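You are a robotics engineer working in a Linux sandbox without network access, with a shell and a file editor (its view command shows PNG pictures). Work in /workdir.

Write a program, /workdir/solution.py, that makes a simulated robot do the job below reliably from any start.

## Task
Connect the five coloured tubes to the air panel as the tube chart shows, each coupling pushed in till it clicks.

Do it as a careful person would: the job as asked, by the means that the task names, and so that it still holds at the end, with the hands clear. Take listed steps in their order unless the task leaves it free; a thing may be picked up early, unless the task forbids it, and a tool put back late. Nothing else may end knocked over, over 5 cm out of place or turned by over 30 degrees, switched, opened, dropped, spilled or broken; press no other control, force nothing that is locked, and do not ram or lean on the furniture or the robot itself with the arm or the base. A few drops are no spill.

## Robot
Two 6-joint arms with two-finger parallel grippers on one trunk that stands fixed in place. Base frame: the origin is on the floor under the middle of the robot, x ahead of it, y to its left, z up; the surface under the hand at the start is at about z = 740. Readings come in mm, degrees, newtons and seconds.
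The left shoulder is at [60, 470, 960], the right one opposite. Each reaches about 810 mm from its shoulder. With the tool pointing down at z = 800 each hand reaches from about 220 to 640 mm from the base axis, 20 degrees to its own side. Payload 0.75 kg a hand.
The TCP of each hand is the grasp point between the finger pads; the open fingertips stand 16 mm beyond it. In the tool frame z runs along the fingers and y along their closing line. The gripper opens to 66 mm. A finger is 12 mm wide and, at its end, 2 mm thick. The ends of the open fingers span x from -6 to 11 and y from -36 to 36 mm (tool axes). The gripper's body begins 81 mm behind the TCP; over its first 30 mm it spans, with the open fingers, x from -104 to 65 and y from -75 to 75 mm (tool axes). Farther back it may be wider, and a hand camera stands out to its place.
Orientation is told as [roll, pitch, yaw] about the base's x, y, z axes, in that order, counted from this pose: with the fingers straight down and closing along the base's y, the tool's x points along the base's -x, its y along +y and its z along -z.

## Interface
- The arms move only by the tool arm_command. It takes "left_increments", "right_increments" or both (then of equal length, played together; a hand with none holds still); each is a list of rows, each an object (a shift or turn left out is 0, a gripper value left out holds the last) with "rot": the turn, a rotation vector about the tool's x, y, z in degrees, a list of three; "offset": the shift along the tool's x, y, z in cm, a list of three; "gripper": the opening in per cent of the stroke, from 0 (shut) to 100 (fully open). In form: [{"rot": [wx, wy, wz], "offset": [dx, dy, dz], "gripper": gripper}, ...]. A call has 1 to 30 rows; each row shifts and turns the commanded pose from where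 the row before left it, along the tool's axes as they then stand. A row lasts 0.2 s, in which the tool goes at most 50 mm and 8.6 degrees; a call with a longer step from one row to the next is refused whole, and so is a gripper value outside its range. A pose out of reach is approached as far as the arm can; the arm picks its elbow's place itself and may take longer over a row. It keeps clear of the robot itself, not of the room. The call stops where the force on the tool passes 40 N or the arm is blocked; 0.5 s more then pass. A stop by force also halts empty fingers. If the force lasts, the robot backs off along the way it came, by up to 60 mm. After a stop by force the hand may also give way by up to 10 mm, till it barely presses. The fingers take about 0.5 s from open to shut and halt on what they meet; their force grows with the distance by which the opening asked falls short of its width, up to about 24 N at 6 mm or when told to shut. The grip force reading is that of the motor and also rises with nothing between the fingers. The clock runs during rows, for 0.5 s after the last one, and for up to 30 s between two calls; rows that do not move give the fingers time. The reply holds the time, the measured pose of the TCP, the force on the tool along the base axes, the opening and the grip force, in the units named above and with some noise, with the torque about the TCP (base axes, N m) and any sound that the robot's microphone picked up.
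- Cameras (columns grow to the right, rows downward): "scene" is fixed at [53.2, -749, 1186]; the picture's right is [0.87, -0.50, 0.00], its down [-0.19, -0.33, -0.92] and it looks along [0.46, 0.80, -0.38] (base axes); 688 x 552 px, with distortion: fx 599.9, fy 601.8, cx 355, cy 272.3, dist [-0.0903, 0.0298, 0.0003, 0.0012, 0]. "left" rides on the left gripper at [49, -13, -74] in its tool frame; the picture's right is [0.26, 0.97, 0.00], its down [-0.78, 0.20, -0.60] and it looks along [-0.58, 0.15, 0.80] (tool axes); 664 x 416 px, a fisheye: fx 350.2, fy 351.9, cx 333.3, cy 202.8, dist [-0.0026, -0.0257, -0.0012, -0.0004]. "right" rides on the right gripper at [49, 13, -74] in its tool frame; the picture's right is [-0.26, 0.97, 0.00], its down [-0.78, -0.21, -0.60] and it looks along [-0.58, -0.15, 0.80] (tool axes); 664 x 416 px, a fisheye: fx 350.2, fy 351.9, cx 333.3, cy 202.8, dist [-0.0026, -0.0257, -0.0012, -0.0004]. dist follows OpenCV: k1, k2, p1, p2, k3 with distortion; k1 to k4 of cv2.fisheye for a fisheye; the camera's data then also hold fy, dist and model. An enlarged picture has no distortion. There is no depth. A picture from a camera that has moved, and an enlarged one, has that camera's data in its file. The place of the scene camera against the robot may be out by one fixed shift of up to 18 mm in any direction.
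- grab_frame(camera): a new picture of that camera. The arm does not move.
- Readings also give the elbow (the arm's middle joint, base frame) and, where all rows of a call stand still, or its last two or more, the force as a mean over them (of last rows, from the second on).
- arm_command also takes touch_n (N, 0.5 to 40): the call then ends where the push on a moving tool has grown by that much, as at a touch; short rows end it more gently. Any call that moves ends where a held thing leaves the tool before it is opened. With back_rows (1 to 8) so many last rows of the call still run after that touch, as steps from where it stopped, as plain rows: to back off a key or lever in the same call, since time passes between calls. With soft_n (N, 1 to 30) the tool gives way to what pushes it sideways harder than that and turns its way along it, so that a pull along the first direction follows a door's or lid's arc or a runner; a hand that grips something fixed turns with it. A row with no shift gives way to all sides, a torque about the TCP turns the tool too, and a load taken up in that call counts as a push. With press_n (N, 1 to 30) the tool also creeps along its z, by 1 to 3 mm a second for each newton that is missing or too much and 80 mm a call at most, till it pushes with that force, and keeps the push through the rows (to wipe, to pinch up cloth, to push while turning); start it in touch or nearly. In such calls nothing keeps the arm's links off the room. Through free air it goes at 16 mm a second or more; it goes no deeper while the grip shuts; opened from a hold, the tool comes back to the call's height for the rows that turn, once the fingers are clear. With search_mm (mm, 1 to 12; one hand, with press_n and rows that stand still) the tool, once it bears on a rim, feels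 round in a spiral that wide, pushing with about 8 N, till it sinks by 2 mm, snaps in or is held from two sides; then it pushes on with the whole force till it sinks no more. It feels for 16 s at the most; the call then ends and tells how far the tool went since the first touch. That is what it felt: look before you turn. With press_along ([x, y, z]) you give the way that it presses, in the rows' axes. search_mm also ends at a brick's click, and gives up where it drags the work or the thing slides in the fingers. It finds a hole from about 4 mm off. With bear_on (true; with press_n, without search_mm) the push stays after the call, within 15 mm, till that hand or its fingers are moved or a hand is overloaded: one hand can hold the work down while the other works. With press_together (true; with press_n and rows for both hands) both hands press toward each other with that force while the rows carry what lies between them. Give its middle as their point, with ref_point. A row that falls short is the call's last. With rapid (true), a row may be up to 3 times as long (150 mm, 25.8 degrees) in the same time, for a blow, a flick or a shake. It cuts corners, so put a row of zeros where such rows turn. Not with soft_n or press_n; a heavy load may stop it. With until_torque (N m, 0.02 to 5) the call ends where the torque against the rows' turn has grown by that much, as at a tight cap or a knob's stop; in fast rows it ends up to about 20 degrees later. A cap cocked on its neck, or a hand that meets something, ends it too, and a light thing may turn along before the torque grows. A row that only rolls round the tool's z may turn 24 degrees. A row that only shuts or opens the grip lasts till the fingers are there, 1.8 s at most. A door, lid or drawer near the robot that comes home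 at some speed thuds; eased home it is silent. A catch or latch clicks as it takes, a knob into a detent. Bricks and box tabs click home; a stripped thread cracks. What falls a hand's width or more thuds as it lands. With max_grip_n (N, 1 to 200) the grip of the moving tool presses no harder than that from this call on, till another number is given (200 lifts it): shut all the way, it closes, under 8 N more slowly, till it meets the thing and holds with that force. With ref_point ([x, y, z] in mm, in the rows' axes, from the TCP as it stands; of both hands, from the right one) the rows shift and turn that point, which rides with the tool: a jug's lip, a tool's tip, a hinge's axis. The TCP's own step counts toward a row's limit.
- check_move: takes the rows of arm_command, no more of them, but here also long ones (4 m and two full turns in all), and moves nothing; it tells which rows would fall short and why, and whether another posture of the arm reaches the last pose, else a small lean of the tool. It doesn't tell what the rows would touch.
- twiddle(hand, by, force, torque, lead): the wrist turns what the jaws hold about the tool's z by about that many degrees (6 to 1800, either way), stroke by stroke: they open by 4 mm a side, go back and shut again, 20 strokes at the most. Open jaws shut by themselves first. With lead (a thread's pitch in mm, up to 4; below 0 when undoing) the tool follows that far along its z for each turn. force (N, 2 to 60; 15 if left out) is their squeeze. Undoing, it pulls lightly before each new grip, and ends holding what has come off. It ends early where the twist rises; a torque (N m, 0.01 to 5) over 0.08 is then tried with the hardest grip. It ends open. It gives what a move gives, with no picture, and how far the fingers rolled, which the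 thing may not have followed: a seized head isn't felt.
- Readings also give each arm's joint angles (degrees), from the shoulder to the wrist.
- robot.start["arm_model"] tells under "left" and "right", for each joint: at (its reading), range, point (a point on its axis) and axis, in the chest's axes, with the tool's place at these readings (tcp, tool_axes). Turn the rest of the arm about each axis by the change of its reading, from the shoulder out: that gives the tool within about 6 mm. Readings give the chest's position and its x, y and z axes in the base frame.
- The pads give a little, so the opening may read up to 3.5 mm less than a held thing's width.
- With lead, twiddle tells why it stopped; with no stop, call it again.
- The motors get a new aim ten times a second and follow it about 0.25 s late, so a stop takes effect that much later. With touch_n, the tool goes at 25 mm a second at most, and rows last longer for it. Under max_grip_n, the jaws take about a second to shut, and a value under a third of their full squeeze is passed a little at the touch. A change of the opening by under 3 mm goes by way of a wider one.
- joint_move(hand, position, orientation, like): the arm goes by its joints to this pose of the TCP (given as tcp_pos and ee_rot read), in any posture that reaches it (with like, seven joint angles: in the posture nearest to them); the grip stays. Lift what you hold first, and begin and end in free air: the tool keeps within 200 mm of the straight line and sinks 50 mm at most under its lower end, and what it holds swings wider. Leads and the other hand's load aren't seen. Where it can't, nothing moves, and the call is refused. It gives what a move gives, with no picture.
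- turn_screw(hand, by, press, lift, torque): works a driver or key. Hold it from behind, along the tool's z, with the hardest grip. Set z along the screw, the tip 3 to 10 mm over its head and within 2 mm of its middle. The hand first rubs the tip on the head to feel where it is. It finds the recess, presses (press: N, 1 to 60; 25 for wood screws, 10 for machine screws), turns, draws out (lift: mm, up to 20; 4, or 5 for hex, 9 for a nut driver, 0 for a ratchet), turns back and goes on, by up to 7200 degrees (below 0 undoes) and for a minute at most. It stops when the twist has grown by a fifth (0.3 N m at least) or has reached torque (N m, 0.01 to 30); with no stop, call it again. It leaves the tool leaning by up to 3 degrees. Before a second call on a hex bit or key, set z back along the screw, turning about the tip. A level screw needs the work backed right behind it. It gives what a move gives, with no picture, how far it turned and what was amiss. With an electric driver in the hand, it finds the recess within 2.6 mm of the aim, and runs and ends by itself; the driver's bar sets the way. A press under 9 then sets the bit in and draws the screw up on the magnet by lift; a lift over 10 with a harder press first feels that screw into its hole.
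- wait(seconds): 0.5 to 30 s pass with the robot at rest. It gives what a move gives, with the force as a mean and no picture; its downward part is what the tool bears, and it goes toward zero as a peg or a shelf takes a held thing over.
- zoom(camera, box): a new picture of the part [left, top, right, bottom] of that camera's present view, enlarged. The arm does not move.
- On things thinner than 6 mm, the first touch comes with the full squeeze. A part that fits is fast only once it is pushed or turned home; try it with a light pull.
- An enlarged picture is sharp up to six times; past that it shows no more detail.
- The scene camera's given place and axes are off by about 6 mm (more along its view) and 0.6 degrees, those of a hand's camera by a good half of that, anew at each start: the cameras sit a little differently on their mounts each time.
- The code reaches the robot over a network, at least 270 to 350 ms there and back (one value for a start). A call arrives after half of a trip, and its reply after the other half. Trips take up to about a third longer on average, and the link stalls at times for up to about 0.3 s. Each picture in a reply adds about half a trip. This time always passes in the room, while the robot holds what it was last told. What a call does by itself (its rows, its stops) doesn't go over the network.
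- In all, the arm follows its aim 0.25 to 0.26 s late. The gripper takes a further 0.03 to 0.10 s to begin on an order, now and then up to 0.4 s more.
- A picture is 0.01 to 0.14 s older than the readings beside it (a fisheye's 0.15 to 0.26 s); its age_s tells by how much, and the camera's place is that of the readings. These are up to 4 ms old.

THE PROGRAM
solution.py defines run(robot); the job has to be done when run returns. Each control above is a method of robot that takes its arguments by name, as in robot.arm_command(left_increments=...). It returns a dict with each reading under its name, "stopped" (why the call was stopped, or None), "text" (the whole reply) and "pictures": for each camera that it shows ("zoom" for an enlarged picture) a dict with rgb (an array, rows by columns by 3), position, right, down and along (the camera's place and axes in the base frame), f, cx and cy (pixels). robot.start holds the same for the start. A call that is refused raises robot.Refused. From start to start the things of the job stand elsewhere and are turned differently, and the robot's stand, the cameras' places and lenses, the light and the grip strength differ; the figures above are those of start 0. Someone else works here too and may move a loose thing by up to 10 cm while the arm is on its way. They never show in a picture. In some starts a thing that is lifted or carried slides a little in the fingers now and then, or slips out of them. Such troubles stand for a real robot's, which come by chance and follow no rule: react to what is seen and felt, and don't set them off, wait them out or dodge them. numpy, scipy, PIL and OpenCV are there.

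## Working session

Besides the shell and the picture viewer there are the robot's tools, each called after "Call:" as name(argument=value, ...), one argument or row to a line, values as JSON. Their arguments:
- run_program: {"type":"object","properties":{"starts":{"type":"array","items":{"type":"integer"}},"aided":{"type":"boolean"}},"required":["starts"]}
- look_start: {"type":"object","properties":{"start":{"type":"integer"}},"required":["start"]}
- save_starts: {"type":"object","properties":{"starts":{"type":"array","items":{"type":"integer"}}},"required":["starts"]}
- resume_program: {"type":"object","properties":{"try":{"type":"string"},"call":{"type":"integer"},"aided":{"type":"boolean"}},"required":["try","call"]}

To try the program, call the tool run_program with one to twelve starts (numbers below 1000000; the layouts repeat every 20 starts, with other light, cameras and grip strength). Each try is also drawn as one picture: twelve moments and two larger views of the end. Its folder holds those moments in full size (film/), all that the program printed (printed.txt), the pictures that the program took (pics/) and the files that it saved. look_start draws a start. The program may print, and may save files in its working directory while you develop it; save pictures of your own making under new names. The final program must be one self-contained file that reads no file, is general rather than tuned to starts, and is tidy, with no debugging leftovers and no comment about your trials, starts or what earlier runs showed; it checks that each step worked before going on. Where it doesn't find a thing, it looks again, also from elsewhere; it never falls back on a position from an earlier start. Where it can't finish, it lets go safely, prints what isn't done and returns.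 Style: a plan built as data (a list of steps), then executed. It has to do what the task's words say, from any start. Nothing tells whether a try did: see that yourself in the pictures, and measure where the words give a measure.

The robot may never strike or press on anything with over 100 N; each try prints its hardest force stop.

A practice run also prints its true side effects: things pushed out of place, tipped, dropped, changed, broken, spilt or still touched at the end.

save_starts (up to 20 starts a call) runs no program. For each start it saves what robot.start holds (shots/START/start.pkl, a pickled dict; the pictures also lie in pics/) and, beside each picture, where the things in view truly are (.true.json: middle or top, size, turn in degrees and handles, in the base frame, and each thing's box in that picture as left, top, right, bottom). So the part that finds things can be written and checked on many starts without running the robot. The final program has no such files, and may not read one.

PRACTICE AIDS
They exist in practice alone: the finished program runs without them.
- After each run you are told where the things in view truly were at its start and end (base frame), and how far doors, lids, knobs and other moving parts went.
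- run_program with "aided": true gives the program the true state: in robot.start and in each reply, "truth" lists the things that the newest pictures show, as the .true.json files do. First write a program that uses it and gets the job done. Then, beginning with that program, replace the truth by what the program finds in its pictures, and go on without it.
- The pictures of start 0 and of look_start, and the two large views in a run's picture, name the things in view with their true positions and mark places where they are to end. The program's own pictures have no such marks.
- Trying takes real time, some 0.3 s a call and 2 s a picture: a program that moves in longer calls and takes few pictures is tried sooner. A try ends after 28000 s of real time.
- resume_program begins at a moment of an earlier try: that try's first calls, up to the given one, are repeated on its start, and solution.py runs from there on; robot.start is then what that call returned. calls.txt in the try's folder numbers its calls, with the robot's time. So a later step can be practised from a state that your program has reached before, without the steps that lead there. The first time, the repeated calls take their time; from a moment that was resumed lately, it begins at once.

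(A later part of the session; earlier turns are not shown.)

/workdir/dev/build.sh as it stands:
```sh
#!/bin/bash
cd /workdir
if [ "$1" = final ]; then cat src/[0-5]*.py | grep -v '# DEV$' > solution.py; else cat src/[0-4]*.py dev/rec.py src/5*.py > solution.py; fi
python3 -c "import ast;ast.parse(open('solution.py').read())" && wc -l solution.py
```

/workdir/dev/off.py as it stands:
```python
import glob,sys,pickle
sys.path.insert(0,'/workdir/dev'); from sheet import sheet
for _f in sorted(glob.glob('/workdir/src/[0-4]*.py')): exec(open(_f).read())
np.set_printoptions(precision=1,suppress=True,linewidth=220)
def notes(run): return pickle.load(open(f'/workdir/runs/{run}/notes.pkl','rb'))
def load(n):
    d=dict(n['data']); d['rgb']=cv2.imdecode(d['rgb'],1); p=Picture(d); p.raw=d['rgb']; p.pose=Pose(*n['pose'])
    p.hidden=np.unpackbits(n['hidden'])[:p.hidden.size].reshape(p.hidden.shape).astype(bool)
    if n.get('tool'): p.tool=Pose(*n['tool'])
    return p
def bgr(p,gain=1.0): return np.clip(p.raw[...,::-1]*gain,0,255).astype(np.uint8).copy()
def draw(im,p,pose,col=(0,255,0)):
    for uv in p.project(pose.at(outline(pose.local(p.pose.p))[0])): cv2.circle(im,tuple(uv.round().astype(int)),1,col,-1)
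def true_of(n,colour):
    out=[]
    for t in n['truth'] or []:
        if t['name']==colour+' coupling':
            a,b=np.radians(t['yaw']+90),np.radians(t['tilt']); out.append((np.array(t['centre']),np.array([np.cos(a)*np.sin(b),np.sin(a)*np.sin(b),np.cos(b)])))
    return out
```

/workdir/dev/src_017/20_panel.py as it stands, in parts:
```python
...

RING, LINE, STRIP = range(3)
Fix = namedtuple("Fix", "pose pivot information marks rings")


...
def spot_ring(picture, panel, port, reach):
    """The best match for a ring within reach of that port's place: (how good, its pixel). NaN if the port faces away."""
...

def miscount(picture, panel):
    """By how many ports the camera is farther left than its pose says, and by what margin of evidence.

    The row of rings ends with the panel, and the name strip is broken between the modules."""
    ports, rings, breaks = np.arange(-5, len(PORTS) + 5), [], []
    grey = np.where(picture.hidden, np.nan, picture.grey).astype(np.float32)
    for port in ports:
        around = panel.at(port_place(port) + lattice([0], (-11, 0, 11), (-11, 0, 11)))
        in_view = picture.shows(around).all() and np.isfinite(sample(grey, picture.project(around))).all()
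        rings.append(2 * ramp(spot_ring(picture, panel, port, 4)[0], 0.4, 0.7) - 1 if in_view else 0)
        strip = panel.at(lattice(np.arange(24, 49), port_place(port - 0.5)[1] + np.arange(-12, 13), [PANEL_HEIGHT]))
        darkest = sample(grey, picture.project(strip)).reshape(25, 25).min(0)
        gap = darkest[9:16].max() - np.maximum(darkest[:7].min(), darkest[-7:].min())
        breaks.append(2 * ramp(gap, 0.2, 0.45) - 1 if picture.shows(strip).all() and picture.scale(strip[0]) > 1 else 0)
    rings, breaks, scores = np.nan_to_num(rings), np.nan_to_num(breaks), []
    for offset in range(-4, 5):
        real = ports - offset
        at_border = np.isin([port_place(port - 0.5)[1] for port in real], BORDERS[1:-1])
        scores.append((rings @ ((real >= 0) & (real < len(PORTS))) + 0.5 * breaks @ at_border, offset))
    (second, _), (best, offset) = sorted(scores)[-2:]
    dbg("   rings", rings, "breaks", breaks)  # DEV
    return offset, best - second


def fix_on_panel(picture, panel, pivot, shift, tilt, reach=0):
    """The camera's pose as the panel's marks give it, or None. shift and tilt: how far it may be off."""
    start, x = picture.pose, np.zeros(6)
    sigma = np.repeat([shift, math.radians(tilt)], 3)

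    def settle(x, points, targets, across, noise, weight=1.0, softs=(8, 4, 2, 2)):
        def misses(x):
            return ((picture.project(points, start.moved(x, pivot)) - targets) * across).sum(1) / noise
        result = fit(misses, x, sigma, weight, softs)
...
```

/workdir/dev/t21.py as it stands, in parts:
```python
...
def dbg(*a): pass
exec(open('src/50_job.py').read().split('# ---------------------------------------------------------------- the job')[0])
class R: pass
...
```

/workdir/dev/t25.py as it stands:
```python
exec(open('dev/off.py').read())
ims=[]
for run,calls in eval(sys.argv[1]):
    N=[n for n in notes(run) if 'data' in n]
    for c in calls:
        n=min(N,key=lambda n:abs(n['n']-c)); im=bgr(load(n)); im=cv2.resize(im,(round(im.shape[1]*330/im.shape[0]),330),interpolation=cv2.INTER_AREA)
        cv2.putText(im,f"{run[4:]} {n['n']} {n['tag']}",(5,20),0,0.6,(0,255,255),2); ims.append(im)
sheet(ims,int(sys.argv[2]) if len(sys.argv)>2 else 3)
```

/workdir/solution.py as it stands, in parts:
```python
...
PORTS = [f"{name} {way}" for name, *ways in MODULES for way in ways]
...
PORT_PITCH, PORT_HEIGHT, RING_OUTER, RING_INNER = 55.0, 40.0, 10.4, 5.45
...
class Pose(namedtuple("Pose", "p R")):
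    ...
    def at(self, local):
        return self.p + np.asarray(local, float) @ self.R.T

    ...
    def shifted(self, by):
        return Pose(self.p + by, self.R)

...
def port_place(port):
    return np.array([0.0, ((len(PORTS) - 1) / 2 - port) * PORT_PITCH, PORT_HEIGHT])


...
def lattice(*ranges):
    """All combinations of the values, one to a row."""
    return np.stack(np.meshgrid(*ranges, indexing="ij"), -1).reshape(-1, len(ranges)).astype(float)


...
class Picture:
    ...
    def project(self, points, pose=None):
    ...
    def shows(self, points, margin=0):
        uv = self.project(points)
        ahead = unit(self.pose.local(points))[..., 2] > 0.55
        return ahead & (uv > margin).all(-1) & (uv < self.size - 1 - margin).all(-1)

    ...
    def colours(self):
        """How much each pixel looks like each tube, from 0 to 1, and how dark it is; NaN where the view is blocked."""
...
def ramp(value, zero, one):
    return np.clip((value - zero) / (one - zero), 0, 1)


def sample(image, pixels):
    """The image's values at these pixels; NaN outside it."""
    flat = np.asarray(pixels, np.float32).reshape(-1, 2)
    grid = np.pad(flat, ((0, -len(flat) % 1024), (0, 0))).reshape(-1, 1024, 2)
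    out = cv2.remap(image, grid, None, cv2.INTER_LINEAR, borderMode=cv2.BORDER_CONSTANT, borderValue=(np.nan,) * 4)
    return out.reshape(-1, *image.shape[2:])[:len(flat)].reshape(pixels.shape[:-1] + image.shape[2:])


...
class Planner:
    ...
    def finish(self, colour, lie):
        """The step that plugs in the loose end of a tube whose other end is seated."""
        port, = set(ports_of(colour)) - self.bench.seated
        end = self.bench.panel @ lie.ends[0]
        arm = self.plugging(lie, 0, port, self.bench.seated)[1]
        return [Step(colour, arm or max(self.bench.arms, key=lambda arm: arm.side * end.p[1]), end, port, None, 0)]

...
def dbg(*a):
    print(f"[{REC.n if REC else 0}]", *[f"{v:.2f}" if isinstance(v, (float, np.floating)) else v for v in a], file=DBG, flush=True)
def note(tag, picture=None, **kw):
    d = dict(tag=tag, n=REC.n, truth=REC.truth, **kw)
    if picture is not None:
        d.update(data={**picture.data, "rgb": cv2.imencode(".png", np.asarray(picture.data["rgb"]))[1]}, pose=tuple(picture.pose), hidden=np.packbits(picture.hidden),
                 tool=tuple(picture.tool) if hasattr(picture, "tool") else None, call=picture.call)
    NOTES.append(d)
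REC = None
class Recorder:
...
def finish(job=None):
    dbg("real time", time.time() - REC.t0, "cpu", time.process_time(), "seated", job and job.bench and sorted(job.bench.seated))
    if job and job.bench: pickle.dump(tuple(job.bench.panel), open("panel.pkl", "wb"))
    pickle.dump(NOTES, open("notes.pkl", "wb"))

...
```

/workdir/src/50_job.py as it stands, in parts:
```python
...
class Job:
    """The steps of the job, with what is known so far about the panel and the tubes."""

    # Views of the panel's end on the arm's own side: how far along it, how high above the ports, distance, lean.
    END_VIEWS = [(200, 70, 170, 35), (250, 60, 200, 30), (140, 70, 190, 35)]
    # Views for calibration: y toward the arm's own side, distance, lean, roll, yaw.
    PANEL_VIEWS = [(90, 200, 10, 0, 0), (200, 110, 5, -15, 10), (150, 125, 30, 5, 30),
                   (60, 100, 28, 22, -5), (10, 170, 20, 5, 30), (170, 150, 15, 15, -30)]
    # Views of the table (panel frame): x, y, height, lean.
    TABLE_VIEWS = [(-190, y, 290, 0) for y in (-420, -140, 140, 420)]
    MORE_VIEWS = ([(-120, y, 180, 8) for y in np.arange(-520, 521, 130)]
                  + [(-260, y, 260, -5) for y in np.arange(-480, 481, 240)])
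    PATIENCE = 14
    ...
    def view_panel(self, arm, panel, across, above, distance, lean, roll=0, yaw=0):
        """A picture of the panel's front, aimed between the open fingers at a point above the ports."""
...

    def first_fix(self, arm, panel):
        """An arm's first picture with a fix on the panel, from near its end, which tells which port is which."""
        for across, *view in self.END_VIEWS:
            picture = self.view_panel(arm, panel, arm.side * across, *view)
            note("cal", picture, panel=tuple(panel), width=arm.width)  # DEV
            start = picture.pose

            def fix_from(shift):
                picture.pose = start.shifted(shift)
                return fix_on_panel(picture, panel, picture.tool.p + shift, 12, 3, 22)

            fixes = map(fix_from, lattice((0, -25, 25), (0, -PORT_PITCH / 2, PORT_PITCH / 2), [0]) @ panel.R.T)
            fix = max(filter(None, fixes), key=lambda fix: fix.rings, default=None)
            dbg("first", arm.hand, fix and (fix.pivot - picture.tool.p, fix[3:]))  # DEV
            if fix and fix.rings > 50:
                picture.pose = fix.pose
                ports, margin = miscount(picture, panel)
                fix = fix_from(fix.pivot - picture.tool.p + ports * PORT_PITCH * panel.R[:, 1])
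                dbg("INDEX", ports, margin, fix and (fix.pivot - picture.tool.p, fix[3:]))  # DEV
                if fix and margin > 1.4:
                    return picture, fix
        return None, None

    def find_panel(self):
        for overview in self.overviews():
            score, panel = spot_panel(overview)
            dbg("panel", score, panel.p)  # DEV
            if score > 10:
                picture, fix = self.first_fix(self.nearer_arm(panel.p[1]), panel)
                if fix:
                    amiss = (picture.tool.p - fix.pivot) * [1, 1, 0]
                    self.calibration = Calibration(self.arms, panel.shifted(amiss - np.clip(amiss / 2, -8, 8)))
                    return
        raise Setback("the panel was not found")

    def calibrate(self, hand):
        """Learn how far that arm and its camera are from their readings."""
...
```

View /workdir/v/a.png

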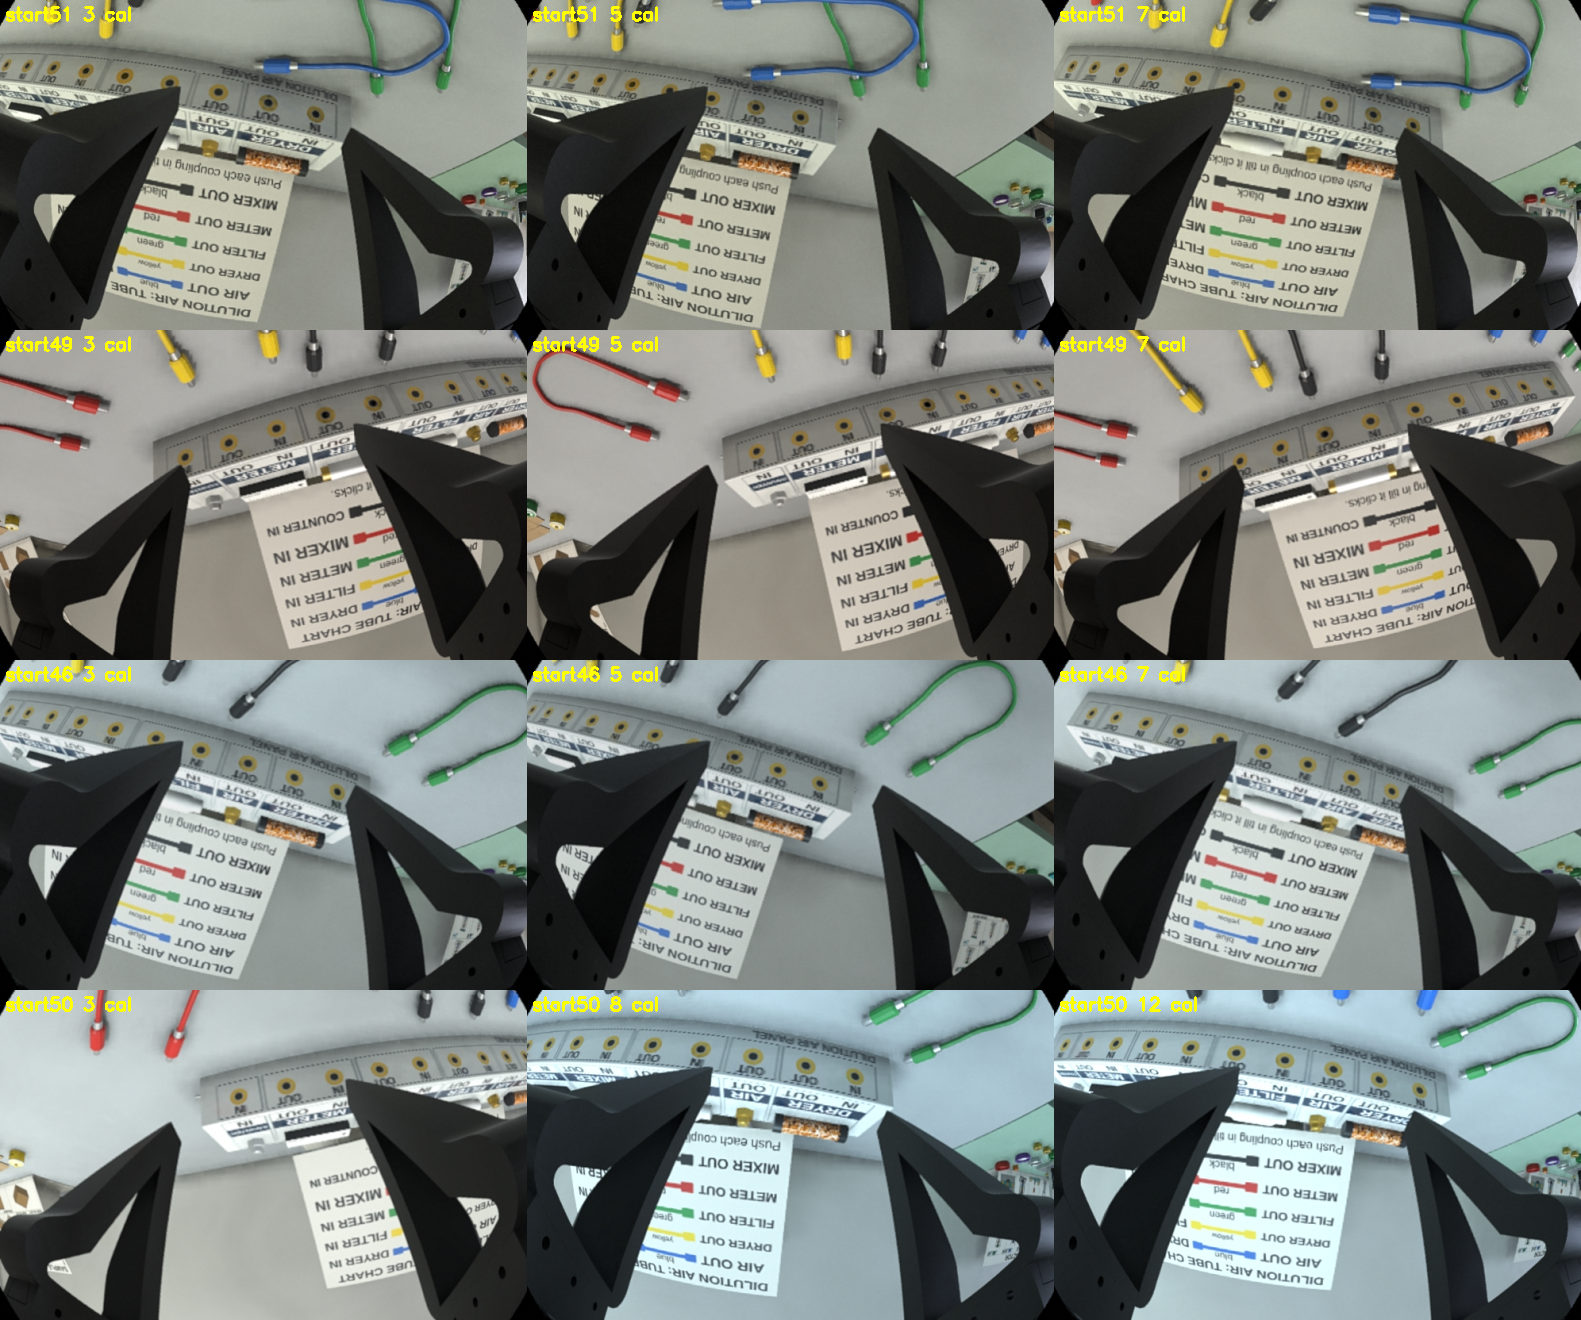

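```bash
cd /workdir; python3 - <<'E'
p='src/20_panel.py'; s=open(p).read()
a=s.index("def miscount("); b=s.index("def fix_on_panel(")
s=s[:a]+'''def miscounts(picture, panel):
    """The evidence for each of MISCOUNTS, the ports by which the camera may be farther left than its pose says.

    All rings look alike, but their row ends with the panel."""
    ports, rings = np.arange(-5, len(PORTS) + 5), []
    for port in ports:
        around = panel.at(port_place(port) + lattice([0], (-11, 0, 11), (-11, 0, 11)))
        in_view = picture.shows(around).all() and np.isfinite(sample(picture.colours["dark"], picture.project(around))).all()
        rings.append(2 * ramp(spot_ring(picture, panel, port, 4)[0], 0.4, 0.7) - 1 if in_view else 0)
    dbg("   rings", np.array(rings))  # DEV
    real = ports - MISCOUNTS[:, None]
    return ((real >= 0) & (real < len(PORTS))) @ np.nan_to_num(rings)


'''+s[b:]
s=s.replace('''RING, LINE, STRIP = range(3)
''','''RING, LINE, STRIP = range(3)
MISCOUNTS = np.arange(-4, 5)
''')
open(p,'w').write(s)
p='src/50_job.py'; s=open(p).read()
a=s.index("    def first_fix("); b=s.index("    def find_panel(")
s=s[:a]+'''    def first_fix(self, arm, panel):
        """An arm's first picture with a fix on the panel. The end of the row, seen twice, tells which port is which."""
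        def fix_from(shift):
            picture.pose = start.shifted(shift)
            return fix_on_panel(picture, panel, picture.tool.p + shift, 12, 3, 22)

        shifts, evidence = lattice((0, -25, 25), (0, -PORT_PITCH / 2, PORT_PITCH / 2), [0]) @ panel.R.T, 0
        for across, *view in self.END_VIEWS:
            picture = self.view_panel(arm, panel.shifted(-shifts[0] * [1, 0, 0]), arm.side * across, *view)
            note("cal", picture, panel=tuple(panel), width=arm.width)  # DEV
            start = picture.pose
            fix = max(filter(None, map(fix_from, shifts)), key=lambda fix: fix.rings, default=None)
            dbg("first", arm.hand, fix and (fix.pivot - picture.tool.p, fix[3:]))  # DEV
            if fix and fix.rings > 50 and (len(shifts) > 1 or np.linalg.norm(fix.pivot - picture.tool.p - shifts[0]) < 20):
                picture.pose, shifts = fix.pose, [fix.pivot - picture.tool.p]
                evidence = evidence + miscounts(picture, panel)
                second, best = np.sort(evidence)[-2:]
                fix = best - second > 1.5 and fix_from(shifts[0] + MISCOUNTS[evidence.argmax()] * PORT_PITCH * panel.R[:, 1])
                dbg("INDEX", MISCOUNTS[evidence.argmax()], best - second, fix and (fix.pivot - picture.tool.p, fix[3:]))  # DEV
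                if fix:
                    return picture, fix
        return None, None

'''+s[b:]
s=s.replace("END_VIEWS = [(200, 70, 170, 35), (250, 60, 200, 30), (140, 70, 190, 35)]","END_VIEWS = [(170, 105, 170, 35), (120, 110, 190, 35), (230, 100, 190, 30), (260, 60, 200, 30), (60, 90, 210, 35), (180, 130, 150, 35)]")
s=s.replace("if score > 10:","if score > 8:")
open(p,'w').write(s)
E
cat dev/mk.sh; cat > dev/exp20.py <<'E'

def run(robot):
    robot = Recorder(robot)
    job = Job(robot)
    try:
        job.find_panel(); job.calibrate("left"); job.calibrate("right")
        print("panel", job.calibration.panel.p.round(), REC.n)
    except Setback as s:
        print("FAIL", s)
    finally:
        finish(job)
E
dev/build.sh; dev/mk.sh dev/exp20.py; tail -3 solution.py
```

```text
#!/bin/bash
# build an experiment: dev build + an extra file that redefines run
cd /workdir; dev/build.sh >/dev/null; cat $1 >> solution.py; python3 -c "import ast;ast.parse(open('solution.py').read())" && echo built
1801 solution.py
built
        print("FAIL", s)
    finally:
        finish(job)
```

Call:
run_program(
  starts=[50,51,54,57,52,49,46,40],
)

```text
start 50: the program ran to its end; ended at 65 s after 39 calls; force stops 0; side effects: none; picture: runs/019_start50/film.png
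truly, at the start (base frame, mm): blue tube middle [348.0, 34.0, 744.0]; blue coupling middle [437.0, 97.0, 748.0], turned -76.0 degrees; blue coupling middle [456.0, 19.0, 748.0], turned -76.0 degrees; yellow tube middle [324.0, -164.0, 747.0]; yellow coupling middle [418.0, -108.0, 749.0], turned -80.0 degrees; yellow coupling middle [431.0, -193.0, 748.0], turned -84.0 degrees; green tube middle [409.0, 232.0, 744.0]; green coupling middle [517.0, 219.0, 748.0], turned -118.0 degrees; green coupling middle [479.0, 149.0, 748.0], turned -118.0 degrees; red tube middle [370.0, -359.0, 744.0]; red coupling middle [474.0, -392.0, 748.0], turned -129.0 degrees; red coupling middle [423.0, -454.0, 748.0], turned -129.0 degrees; black tube middle [381.0, -97.0, 744.0]; black coupling middle [480.0, -45.0, 748.0], turned -83.0 degrees; black coupling middle [484.0, -126.0, 748.0], turned -82.0 degrees
truly, at the end (base frame, mm): blue tube middle [348.0, 34.0, 744.0]; blue coupling middle [437.0, 97.0, 748.0], turned -76.0 degrees; blue coupling middle [456.0, 19.0, 748.0], turned -76.0 degrees; yellow tube middle [324.0, -164.0, 747.0]; yellow coupling middle [418.0, -108.0, 749.0], turned -80.0 degrees; yellow coupling middle [431.0, -193.0, 748.0], turned -84.0 degrees; green tube middle [409.0, 232.0, 744.0]; green coupling middle [517.0, 219.0, 748.0], turned -118.0 degrees; green coupling middle [479.0, 149.0, 748.0], turned -118.0 degrees; red tube middle [370.0, -359.0, 744.0]; red coupling middle [474.0, -392.0, 748.0], turned -129.0 degrees; red coupling middle [423.0, -454.0, 748.0], turned -129.0 degrees; black tube middle [381.0, -97.0, 744.0]; black coupling middle [480.0, -45.0, 748.0], turned -83.0 degrees; black coupling middle [484.0, -126.0, 748.0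], turned -82.0 degrees; tube chart middle [803.0, -85.0, 903.0], turned -81.0 degrees
panel [549. -93. 739.] 39

start 51: the program ran to its end; ended at 62 s after 38 calls; force stops 0; side effects: none; picture: runs/019_start51/film.png
truly, at the start (base frame, mm): blue tube middle [438.0, 266.0, 751.0]; blue coupling middle [523.0, 191.0, 749.0], turned -153.0 degrees; blue coupling middle [429.0, 154.0, 749.0], turned -162.0 degrees; yellow tube middle [397.0, -12.0, 744.0]; yellow coupling middle [505.0, -1.0, 748.0], turned -106.0 degrees; yellow coupling middle [483.0, -78.0, 748.0], turned -106.0 degrees; green tube middle [397.0, 276.0, 744.0]; green coupling middle [456.0, 364.0, 748.0], turned -57.0 degrees; green coupling middle [504.0, 303.0, 748.0], turned -56.0 degrees; red tube middle [333.0, -167.0, 744.0]; red coupling middle [442.0, -159.0, 748.0], turned -108.0 degrees; red coupling middle [417.0, -235.0, 748.0], turned -108.0 degrees; black tube middle [347.0, 59.0, 746.0]; black coupling middle [456.0, 46.0, 748.0], turned -117.0 degrees; black coupling middle [418.0, -21.0, 749.0], turned -116.0 degrees
truly, at the end (base frame, mm): blue tube middle [438.0, 266.0, 751.0]; blue coupling middle [523.0, 191.0, 749.0], turned -153.0 degrees; blue coupling middle [429.0, 154.0, 749.0], turned -162.0 degrees; yellow tube middle [397.0, -12.0, 744.0]; yellow coupling middle [505.0, -1.0, 748.0], turned -106.0 degrees; yellow coupling middle [483.0, -78.0, 748.0], turned -106.0 degrees; green tube middle [397.0, 276.0, 744.0]; green coupling middle [456.0, 364.0, 748.0], turned -57.0 degrees; green coupling middle [504.0, 303.0, 748.0], turned -56.0 degrees; red tube middle [333.0, -167.0, 744.0]; red coupling middle [442.0, -159.0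, 748.0], turned -108.0 degrees; red coupling middle [417.0, -235.0, 748.0], turned -108.0 degrees; black tube middle [347.0, 59.0, 746.0]; black coupling middle [456.0, 46.0, 748.0], turned -117.0 degrees; black coupling middle [418.0, -21.0, 749.0], turned -116.0 degrees; tube chart middle [785.0, 61.0, 903.0], turned -88.0 degrees
panel [548.  -5. 740.] 38

start 54: the program ran to its end; ended at 65 s after 38 calls; force stops 0; side effects: none; picture: runs/019_start54/film.png
truly, at the start (base frame, mm): blue tube middle [277.0, 40.0, 747.0]; blue coupling middle [381.0, 83.0, 748.0], turned -90.0 degrees; blue coupling middle [374.0, -19.0, 749.0], turned -100.0 degrees; yellow tube middle [385.0, -134.0, 744.0]; yellow coupling middle [478.0, -77.0, 748.0], turned -80.0 degrees; yellow coupling middle [492.0, -156.0, 748.0], turned -80.0 degrees; green tube middle [400.0, 308.0, 744.0]; green coupling middle [503.0, 345.0, 748.0], turned -92.0 degrees; green coupling middle [500.0, 265.0, 748.0], turned -92.0 degrees; red tube middle [433.0, -377.0, 744.0]; red coupling middle [514.0, -304.0, 748.0], turned -70.0 degrees; red coupling middle [542.0, -379.0, 748.0], turned -70.0 degrees; black tube middle [339.0, 4.0, 744.0]; black coupling middle [440.0, 44.0, 748.0], turned -91.0 degrees; black coupling middle [439.0, -36.0, 748.0], turned -89.0 degrees
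truly, at the end (base frame, mm): blue tube middle [277.0, 40.0, 747.0]; blue coupling middle [381.0, 83.0, 748.0], turned -90.0 degrees; blue coupling middle [374.0, -19.0, 749.0], turned -100.0 degrees; yellow tube middle [385.0, -134.0, 744.0]; yellow coupling middle [478.0, -77.0, 748.0], turned -80.0 degrees; yellow coupling middle [492.0, -156.0, 748.0], turned -80.0 degrees; green tube middle [400.0, 308.0, 744.0]; green coupling middle [503.0, 345.0, 748.0], turned -92.0 degrees; green coupling middle [500.0, 265.0, 748.0], turned -92.0 degrees; red tube middle [433.0, -377.0, 744.0]; red coupling middle [514.0, -304.0, 748.0], turned -70.0 degrees; red coupling middle [542.0, -379.0, 748.0], turned -70.0 degrees; black tube middle [339.0, 4.0, 744.0]; black coupling middle [440.0, 44.0, 748.0], turned -91.0 degrees; black coupling middle [439.0, -36.0, 748.0], turned -89.0 degrees; tube chart middle [805.0, -14.0, 903.0], turned -88.0 degrees
panel [557.   3. 740.] 38

start 57: the program ran to its end; ended at 70 s after 39 calls; force stops 0; side effects: none; picture: runs/019_start57/film.png
truly, at the start (base frame, mm): blue tube middle [383.0, 42.0, 744.0]; blue coupling middle [482.0, 88.0, 748.0], turned -86.0 degrees; blue coupling middle [487.0, 9.0, 748.0], turned -86.0 degrees; yellow tube middle [340.0, -243.0, 744.0]; yellow coupling middle [441.0, -203.0, 748.0], turned -90.0 degrees; yellow coupling middle [441.0, -283.0, 748.0], turned -90.0 degrees; green tube middle [338.0, 174.0, 744.0]; green coupling middle [435.0, 224.0, 748.0], turned -84.0 degrees; green coupling middle [443.0, 144.0, 748.0], turned -84.0 degrees; red tube middle [298.0, -406.0, 744.0]; red coupling middle [381.0, -335.0, 748.0], turned -71.0 degrees;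 red coupling middle [406.0, -411.0, 748.0], turned -71.0 degrees; black tube middle [352.0, -82.0, 744.0]; black coupling middle [460.0, -72.0, 748.0], turned -106.0 degrees; black coupling middle [438.0, -148.0, 748.0], turned -106.0 degrees
truly, at the end (base frame, mm): blue tube middle [383.0, 42.0, 744.0]; blue coupling middle [482.0, 88.0, 748.0], turned -86.0 degrees; blue coupling middle [487.0, 9.0, 748.0], turned -86.0 degrees; yellow tube middle [340.0, -243.0, 744.0]; yellow coupling middle [441.0, -203.0, 748.0], turned -90.0 degrees; yellow coupling middle [441.0, -283.0, 748.0], turned -90.0 degrees; green tube middle [338.0, 174.0, 744.0]; green coupling middle [435.0, 224.0, 748.0], turned -84.0 degrees; green coupling middle [443.0, 144.0, 748.0], turned -84.0 degrees; red tube middle [298.0, -406.0, 744.0]; red coupling middle [381.0, -335.0, 748.0], turned -71.0 degrees; red coupling middle [406.0, -411.0, 748.0], turned -71.0 degrees; black tube middle [352.0, -82.0, 744.0]; black coupling middle [460.0, -72.0, 748.0], turned -106.0 degrees; black coupling middle [438.0, -148.0, 748.0], turned -106.0 degrees; tube chart middle [790.0, -237.0, 903.0], turned -97.0 degrees
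panel [ 550. -103.  739.] 39

start 52: the program ran to its end; ended at 62 s after 38 calls; force stops 0; side effects: none; picture: runs/019_start52/film.png
truly, at the start (base frame, mm): blue tube middle [392.0, 104.0, 744.0]; blue coupling middle [476.0, 174.0, 748.0], turned -72.0 degrees; blue coupling middle [501.0, 98.0, 748.0], turned -72.0 degrees; yellow tube middle [381.0, -158.0, 744.0]; yellow coupling middle [478.0, -108.0, 748.0], turned -84.0 degrees; yellow coupling middle [486.0, -187.0, 748.0], turned -84.0 degrees; green tube middle [435.0, 303.0, 744.0]; green coupling middle [498.0, 392.0, 748.0], turned -57.0 degrees; green coupling middle [542.0, 325.0, 748.0], turned -57.0 degrees; red tube middle [421.0, -383.0, 744.0]; red coupling middle [511.0, -322.0, 748.0], turned -77.0 degrees; red coupling middle [529.0, -400.0, 748.0], turned -77.0 degrees; black tube middle [355.0, -3.0, 744.0]; black coupling middle [455.0, 39.0, 748.0], turned -89.0 degrees; black coupling middle [456.0, -41.0, 748.0], turned -89.0 degrees
truly, at the end (base frame, mm): blue tube middle [392.0, 104.0, 744.0]; blue coupling middle [476.0, 174.0, 748.0], turned -72.0 degrees; blue coupling middle [501.0, 98.0, 748.0], turned -72.0 degrees; yellow tube middle [381.0, -158.0, 744.0]; yellow coupling middle [478.0, -108.0, 748.0], turned -84.0 degrees; yellow coupling middle [486.0, -187.0, 748.0], turned -84.0 degrees; green tube middle [435.0, 303.0, 744.0]; green coupling middle [498.0, 392.0, 748.0], turned -57.0 degrees; green coupling middle [542.0, 325.0, 748.0], turned -57.0 degrees; red tube middle [421.0, -383.0, 744.0]; red coupling middle [511.0, -322.0, 748.0], turned -77.0 degrees; red coupling middle [529.0, -400.0, 748.0], turned -77.0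 degrees; black tube middle [355.0, -3.0, 744.0]; black coupling middle [455.0, 39.0, 748.0], turned -89.0 degrees; black coupling middle [456.0, -41.0, 748.0], turned -89.0 degrees; tube chart middle [773.0, -64.0, 903.0], turned -90.0 degrees
panel [554.   2. 740.] 38

start 49: the program ran to its end; ended at 67 s after 39 calls; force stops 0; side effects: none; picture: runs/019_start49/film.png
truly, at the start (base frame, mm): blue tube middle [372.0, 97.0, 744.0]; blue coupling middle [479.0, 119.0, 748.0], turned -99.0 degrees; blue coupling middle [466.0, 40.0, 748.0], turned -99.0 degrees; yellow tube middle [355.0, -250.0, 744.0]; yellow coupling middle [460.0, -218.0, 748.0], turned -94.0 degrees; yellow coupling middle [454.0, -298.0, 748.0], turned -94.0 degrees; green tube middle [445.0, 296.0, 744.0]; green coupling middle [553.0, 280.0, 748.0], turned -120.0 degrees; green coupling middle [513.0, 211.0, 748.0], turned -120.0 degrees; red tube middle [369.0, -488.0, 744.0]; red coupling middle [438.0, -404.0, 748.0], turned -61.0 degrees; red coupling middle [477.0, -474.0, 748.0], turned -61.0 degrees; black tube middle [398.0, -133.0, 744.0]; black coupling middle [502.0, -101.0, 748.0], turned -95.0 degrees; black coupling middle [495.0, -181.0, 748.0], turned -95.0 degrees
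truly, at the end (base frame, mm): blue tube middle [372.0, 97.0, 744.0]; blue coupling middle [479.0, 119.0, 748.0], turned -99.0 degrees; blue coupling middle [466.0, 40.0, 748.0], turned -99.0 degrees; yellow tube middle [355.0, -250.0, 744.0]; yellow coupling middle [460.0, -218.0, 748.0], turned -94.0 degrees; yellow coupling middle [454.0, -298.0, 748.0], turned -94.0 degrees; green tube middle [445.0, 296.0, 744.0]; green coupling middle [553.0, 280.0, 748.0], turned -120.0 degrees; green coupling middle [513.0, 211.0, 748.0], turned -120.0 degrees; red tube middle [369.0, -488.0, 744.0]; red coupling middle [438.0, -404.0, 748.0], turned -61.0 degrees; red coupling middle [477.0, -474.0, 748.0], turned -61.0 degrees; black tube middle [398.0, -133.0, 744.0]; black coupling middle [502.0, -101.0, 748.0], turned -95.0 degrees; black coupling middle [495.0, -181.0, 748.0], turned -95.0 degrees; tube chart middle [791.0, -113.0, 903.0], turned -95.0 degrees
panel [555. -97. 740.] 39

start 46: the program ran to its end; ended at 64 s after 38 calls; force stops 0; side effects: none; picture: runs/019_start46/film.png
truly, at the start (base frame, mm): blue tube middle [278.0, 107.0, 744.0]; blue coupling middle [377.0, 151.0, 748.0], turned -88.0 degrees; blue coupling middle [382.0, 71.0, 748.0], turned -88.0 degrees; yellow tube middle [372.0, -83.0, 746.0]; yellow coupling middle [476.0, -36.0, 748.0], turned -109.0 degrees; yellow coupling middle [450.0, -111.0, 748.0], turned -110.0 degrees; green tube middle [380.0, 394.0, 744.0]; green coupling middle [488.0, 409.0, 748.0], turned -104.0 degrees; green coupling middle [469.0, 331.0, 748.0], turned -104.0 degrees; red tube middle [284.0, -144.0, 745.0]; red coupling middle [376.0, -87.0, 749.0], turned -80.0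 degrees; red coupling middle [391.0, -166.0, 748.0], turned -81.0 degrees; black tube middle [391.0, 164.0, 744.0]; black coupling middle [500.0, 163.0, 748.0], turned -113.0 degrees; black coupling middle [469.0, 89.0, 748.0], turned -113.0 degrees
truly, at the end (base frame, mm): blue tube middle [278.0, 107.0, 744.0]; blue coupling middle [377.0, 151.0, 748.0], turned -88.0 degrees; blue coupling middle [382.0, 71.0, 748.0], turned -88.0 degrees; yellow tube middle [372.0, -83.0, 746.0]; yellow coupling middle [476.0, -36.0, 748.0], turned -109.0 degrees; yellow coupling middle [450.0, -111.0, 748.0], turned -110.0 degrees; green tube middle [380.0, 394.0, 744.0]; green coupling middle [488.0, 409.0, 748.0], turned -104.0 degrees; green coupling middle [469.0, 331.0, 748.0], turned -104.0 degrees; red tube middle [284.0, -144.0, 745.0]; red coupling middle [376.0, -87.0, 749.0], turned -80.0 degrees; red coupling middle [391.0, -166.0, 748.0], turned -81.0 degrees; black tube middle [391.0, 164.0, 744.0]; black coupling middle [500.0, 163.0, 748.0], turned -113.0 degrees; black coupling middle [469.0, 89.0, 748.0], turned -113.0 degrees; tube chart middle [782.0, 76.0, 903.0], turned -93.0 degrees
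panel [557.  45. 740.] 38

start 40: the program ran to its end; ended at 66 s after 39 calls; force stops 0; side effects: none; picture: runs/019_start40/film.png
truly, at the start (base frame, mm): blue tube middle [387.0, 95.0, 744.0]; blue coupling middle [491.0, 128.0, 748.0], turned -94.0 degrees; blue coupling middle [485.0, 48.0, 748.0], turned -94.0 degrees; yellow tube middle [300.0, -130.0, 745.0]; yellow coupling middle [383.0, -56.0, 748.0], turned -70.0 degrees; yellow coupling middle [409.0, -136.0, 749.0], turned -72.0 degrees; green tube middle [402.0, 328.0, 744.0]; green coupling middle [509.0, 308.0, 748.0], turned -122.0 degrees; green coupling middle [466.0, 240.0, 748.0], turned -122.0 degrees; red tube middle [333.0, -274.0, 744.0]; red coupling middle [440.0, -295.0, 748.0], turned -123.0 degrees; red coupling middle [397.0, -362.0, 748.0], turned -123.0 degrees; black tube middle [394.0, -121.0, 744.0]; black coupling middle [497.0, -86.0, 748.0], turned -93.0 degrees; black coupling middle [494.0, -166.0, 748.0], turned -93.0 degrees
truly, at the end (base frame, mm): blue tube middle [387.0, 95.0, 744.0]; blue coupling middle [491.0, 128.0, 748.0], turned -94.0 degrees; blue coupling middle [485.0, 48.0, 748.0], turned -94.0 degrees; yellow tube middle [300.0, -130.0, 745.0]; yellow coupling middle [383.0, -56.0, 748.0], turned -70.0 degrees; yellow coupling middle [409.0, -136.0, 749.0], turned -72.0 degrees; green tube middle [402.0, 328.0, 744.0]; green coupling middle [509.0, 308.0, 748.0], turned -122.0 degrees; green coupling middle [466.0, 240.0, 748.0], turned -122.0 degrees; red tube middle [333.0, -274.0, 744.0]; red coupling middle [440.0, -295.0, 748.0], turned -123.0 degrees; red coupling middle [397.0, -362.0, 748.0], turned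 -123.0 degrees; black tube middle [394.0, -121.0, 744.0]; black coupling middle [497.0, -86.0, 748.0], turned -93.0 degrees; black coupling middle [494.0, -166.0, 748.0], turned -93.0 degrees; tube chart middle [806.0, -18.0, 903.0], turned -96.0 degrees
panel [554. -52. 739.] 39
```

```bash
cd /workdir; for s in 50 51 57 52 49 40 54 46; do echo == $s; grep -E "INDEX|rings|CAL" runs/019_start$s/dbg.txt | sed 's/np.int64//g' | cut -c1-170 | sed -n '1,4p;9,20p' | awk 'NR%1==0' | grep -vE "XXX"; done | head -70; python3 dev/t25.py "[('019_start51',[3,5]),('019_start49',[3,5]),('019_start46',[3,5])]" 3
```

```text
== 50
[3]    rings [ 0.  0.  0.  0.  0.  0.  1.  1.  1.  1.  1.  1.  1.  1. -1. -1. -1. -1. -1. -1.]
[3] INDEX -1 1.00 False
[5]    rings [ 0.  0.  0.  0.  0.  1.  1.  1.  1.  1.  1.  1.  1.  1. -1. -1. -1. -1. nan nan]
[5] INDEX -1 2.00 (array([-28.5, -28.9,   1.7]), ((694), (290)))
[22] CAL left 7 [ 0.6  0.3 -0.2 -2.6  2.1 -0.3  0.   0. ] [-3.7 -0.8 -0.7] [543.3 -96.8 739.3] 0.06
[25]    rings [ 0.  0.  0.  0.  0.  0.  0.  1.  1.  1.  1.  1.  1.  1.  1. -1. -1. -1. -1. nan]
[25] INDEX 0 1.00 False
[27]    rings [ 0.  0.  0.  0.  0.  1.  1.  1.  1.  1.  1.  1.  1.  1.  1. -1. -1. -1. -1. nan]
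[27] INDEX 0 2.00 (array([-7.9,  9.6,  1.3]), ((711), (323)))
[39] CAL right 7 [ 1.2  0.1 -0.1 -1.2 -1.1 -0.   0.  -0.1] [0.6 2.1 1.9] [548.7 -92.9 738.9] 0.73
== 51
[3]    rings [nan -1. -1. -1. -1.  1.  1.  1.  1.  1.  1.  1.  1.  1.  0.  0.  0.  0.  0.  0.]
[3] INDEX 0 1.00 False
[5]    rings [nan -1. -1. -1. -1.  1.  1.  1.  1.  1.  1.  1.  1.  1.  1.  0.  0.  0.  0.  0.]
[5] INDEX 0 2.00 (array([-15.8,  -6. ,  -1.6]), ((778), (344)))
[21] CAL left 7 [-0.1 -0.2  0.1  2.2 -0.4 -2.9  0.   0. ] [ 1.   0.5 -1.3] [546.7  -6.6 740.6] -0.58
[24]    rings [ 0.  0.  0.  0.  0.  0.  0.  0.  1.  1.  1.  1.  1.  1.  1. -1. -1. -1. -1. nan]
[24] INDEX 0 1.00 False
[26]    rings [ 0.  0.  0.  0.  0.  0.  1.  1.  1.  1.  1.  1.  1.  1.  1. -1. -1. -1. -1. nan]
[26] INDEX 0 2.00 (array([ 3.2, -4.7,  4.3]), ((810), (333)))
[38] CAL right 7 [ 0.4 -0.1  0.2 -1.8  1.1  2.   0.1  0.1] [-2.4 -0.9  3.4] [548.5  -5.  740.4] -0.36
== 57
[3]    rings [ 0.  0.  0.  0.  0.  0.  0.  1.  1.  1.  1.  1.  1.  1.  1. -1. -1. -1. -1. -1.]
[3] INDEX 0 1.00 False
[5]    rings [ 0.  0.  0.  0.  0.  0.  1.  1.  1.  1.  1.  1.  1.  1.  1. -1. -1. -1. -1. nan]
[5] INDEX 0 2.00 (array([-12.2, -12.7,  -1. ]), ((673), (307)))
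[22] CAL left 7 [ 0.3  0.1  0.3 -0.8 -1.9 -0.2  0.1 -0.2] [ 3.1 -0.6 -3.3] [ 552.7 -100.6  739.7] -0.35
[25]    rings [ 0.  0.  0.  0.  0.  0.  1.  1.  1.  1.  1.  1.  1.  1. -1. -1. -1. -1. nan nan]
[25] INDEX -1 1.00 False
[27]    rings [ 0.  0.  0.  0.  0.  1.  1.  1.  1.  1.  1.  1.  1.  1. -1. -1. -1. nan nan nan]
[27] INDEX -1 2.00 (array([ 2.2, -4.4, -1.3]), ((670), (308)))
[39] CAL right 7 [-0.6 -0.1  0.1  0.4  0.8 -0.4  0.  -0.1] [ 2.2 -0.   0.1] [ 550.2 -103.1  738.5] -0.53
== 52
[3]    rings [nan -1. -1. -1. -1.  1.  1.  1.  1.  1.  1.  1.  1.  1.  0.  0.  0.  0.  0.  0.]
[3] INDEX 0 1.00 False
[5]    rings [nan nan -1. -1. -1.  1.  1.  1.  1.  1.  1.  1.  1.  1.  1.  0.  0.  0.  0.  0.]
[5] INDEX 0 2.00 (array([-14.8, -28.6,   7.9]), ((647), (296)))
[21] CAL left 7 [ 0.5 -0.3  0.5 -2.9 -2.1  1.4 -0.1 -0. ] [ 1.5 -0.8 -4.1] [558.    6.1 739.9] 0.36
[24]    rings [ 0.  0.  0.  0.  0.  0.  0.  1.  1.  1.  1.  1.  1.  1.  1. -1. -1. -1. -1. nan]
[24] INDEX 0 1.00 False
[26]    rings [ 0.  0.  0.  0.  0.  0.  1.  1.  1.  1.  1.  1.  1.  1.  1. -1. -1. -1. nan nan]
[26] INDEX 0 2.00 (array([ 8.1,  7.5, -0.4]), ((731), (305)))
[38] CAL right 7 [-0.4 -0.4  0.   1.3 -1.2  2.2 -0.  -0.1] [-2.5  2.4  3. ] [554.5   1.8 740.1] -0.02
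== 49
[3]    rings [ 0.  0.  0.  0.  0.  0.  1.  1.  1.  1.  1.  1.  1.  1.  1. -1. -1. -1. -1. nan]
[3] INDEX 0 1.00 False
[5]    rings [ 0.  0.  0.  0.  0.  1.  1.  1.  1.  1.  1.  1.  1.  1.  1. -1. -1. -1. nan nan]
[5] INDEX 0 2.00 (array([-17.5,  46.3,  -0.4]), ((747), (325)))
[22] CAL left 7 [ 0.4  0.7 -0.2 -2.4 -0.7  0.7  0.2  0.1] [-2.5  1.7 -0.6] [556.7 -95.8 740.4] 0.33
[25]    rings [ 0.  0.  0.  0.  0.  0.  0.  1.  1.  1.  1.  1.  1.  1.  1. -1. -1. -1. -1. nan]
[25] INDEX 0 1.00 False
[27]    rings [ 0.  0.  0.  0.  0.  0.  1.  1.  1.  1.  1.  1.  1.  1.  1. -1. -1. -1. -1. nan]
[27] INDEX 0 2.00 (array([0.5, 6.5, 0.3]), ((732), (319)))
[39] CAL right 7 [ 0.1 -0.  -0.1  1.2 -1.2  1.7  0.   0.2] [ 2.5 -1.   1.3] [554.9 -97.4 739.7] 0.18
== 40
[3]    rings [ 0.  0.  0.  0.  0.  0.  0.  1.  1.  1.  1.  1.  1.  1.  1. -1. -1. -1. -1. nan]
[3] INDEX 0 1.00 False
[5]    rings [ 0.  0.  0.  0.  0.  0.  1.  1.  1.  1.  1.  1.  1.  1.  1. -1. -1. -1. nan nan]
[5] INDEX 0 2.00 (array([-15.7,   3.2,   5.8]), ((615), (303)))
[22] CAL left 7 [-0.2 -0.1 -0.1  3.7 -1.1 -3.3  0.   0. ] [-2.4  1.2  0.2] [546.6 -60.4 740.2] -0.85
[25]    rings [ 0.  0.  0.  0.  0.  0.  0.  1.  1.  1.  1.  1.  1.  1.  1. -1. -1. -1. -1. nan]
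[25] INDEX 0 1.00 False
[27]    rings [ 0.  0.  0.  0.  0.  0.  1.  1.  1.  1.  1.  1.  1.  1.  1. -1. -1. -1. nan nan]
[27] INDEX 0 2.00 (array([-3. , -1.8,  5.9]), ((608), (278)))
[39] CAL right 7 [ 0.2 -0.5  0.3 -1.1 -1.   3.5 -0.1  0.1] [-3.2  0.4  1.7] [554.5 -52.4 739.3] -0.07
== 54
[3]    rings [nan -1. -1. -1. -1.  1.  1.  1.  1.  1.  1.  1.  1.  0.  0.  0.  0.  0.  0.  0.]
[3] INDEX 0 1.00 False
[5]    rings [nan -1. -1. -1. -1.  1.  1.  1.  1.  1.  1.  1.  1.  1.  0.  0.  0.  0.  0.  0.]
```

View /workdir/v/a.png

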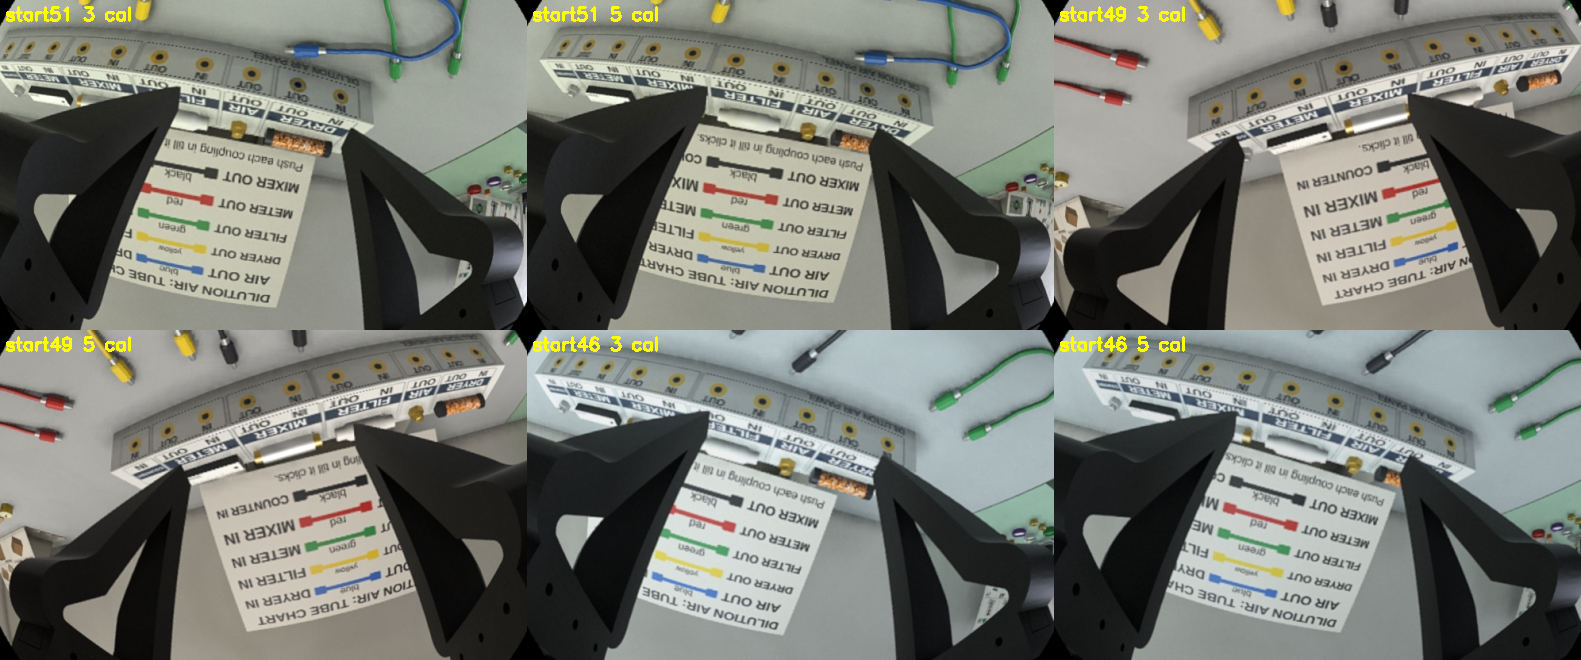

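```bash
cd /workdir; dev/build.sh
```

```text
1801 solution.py
```

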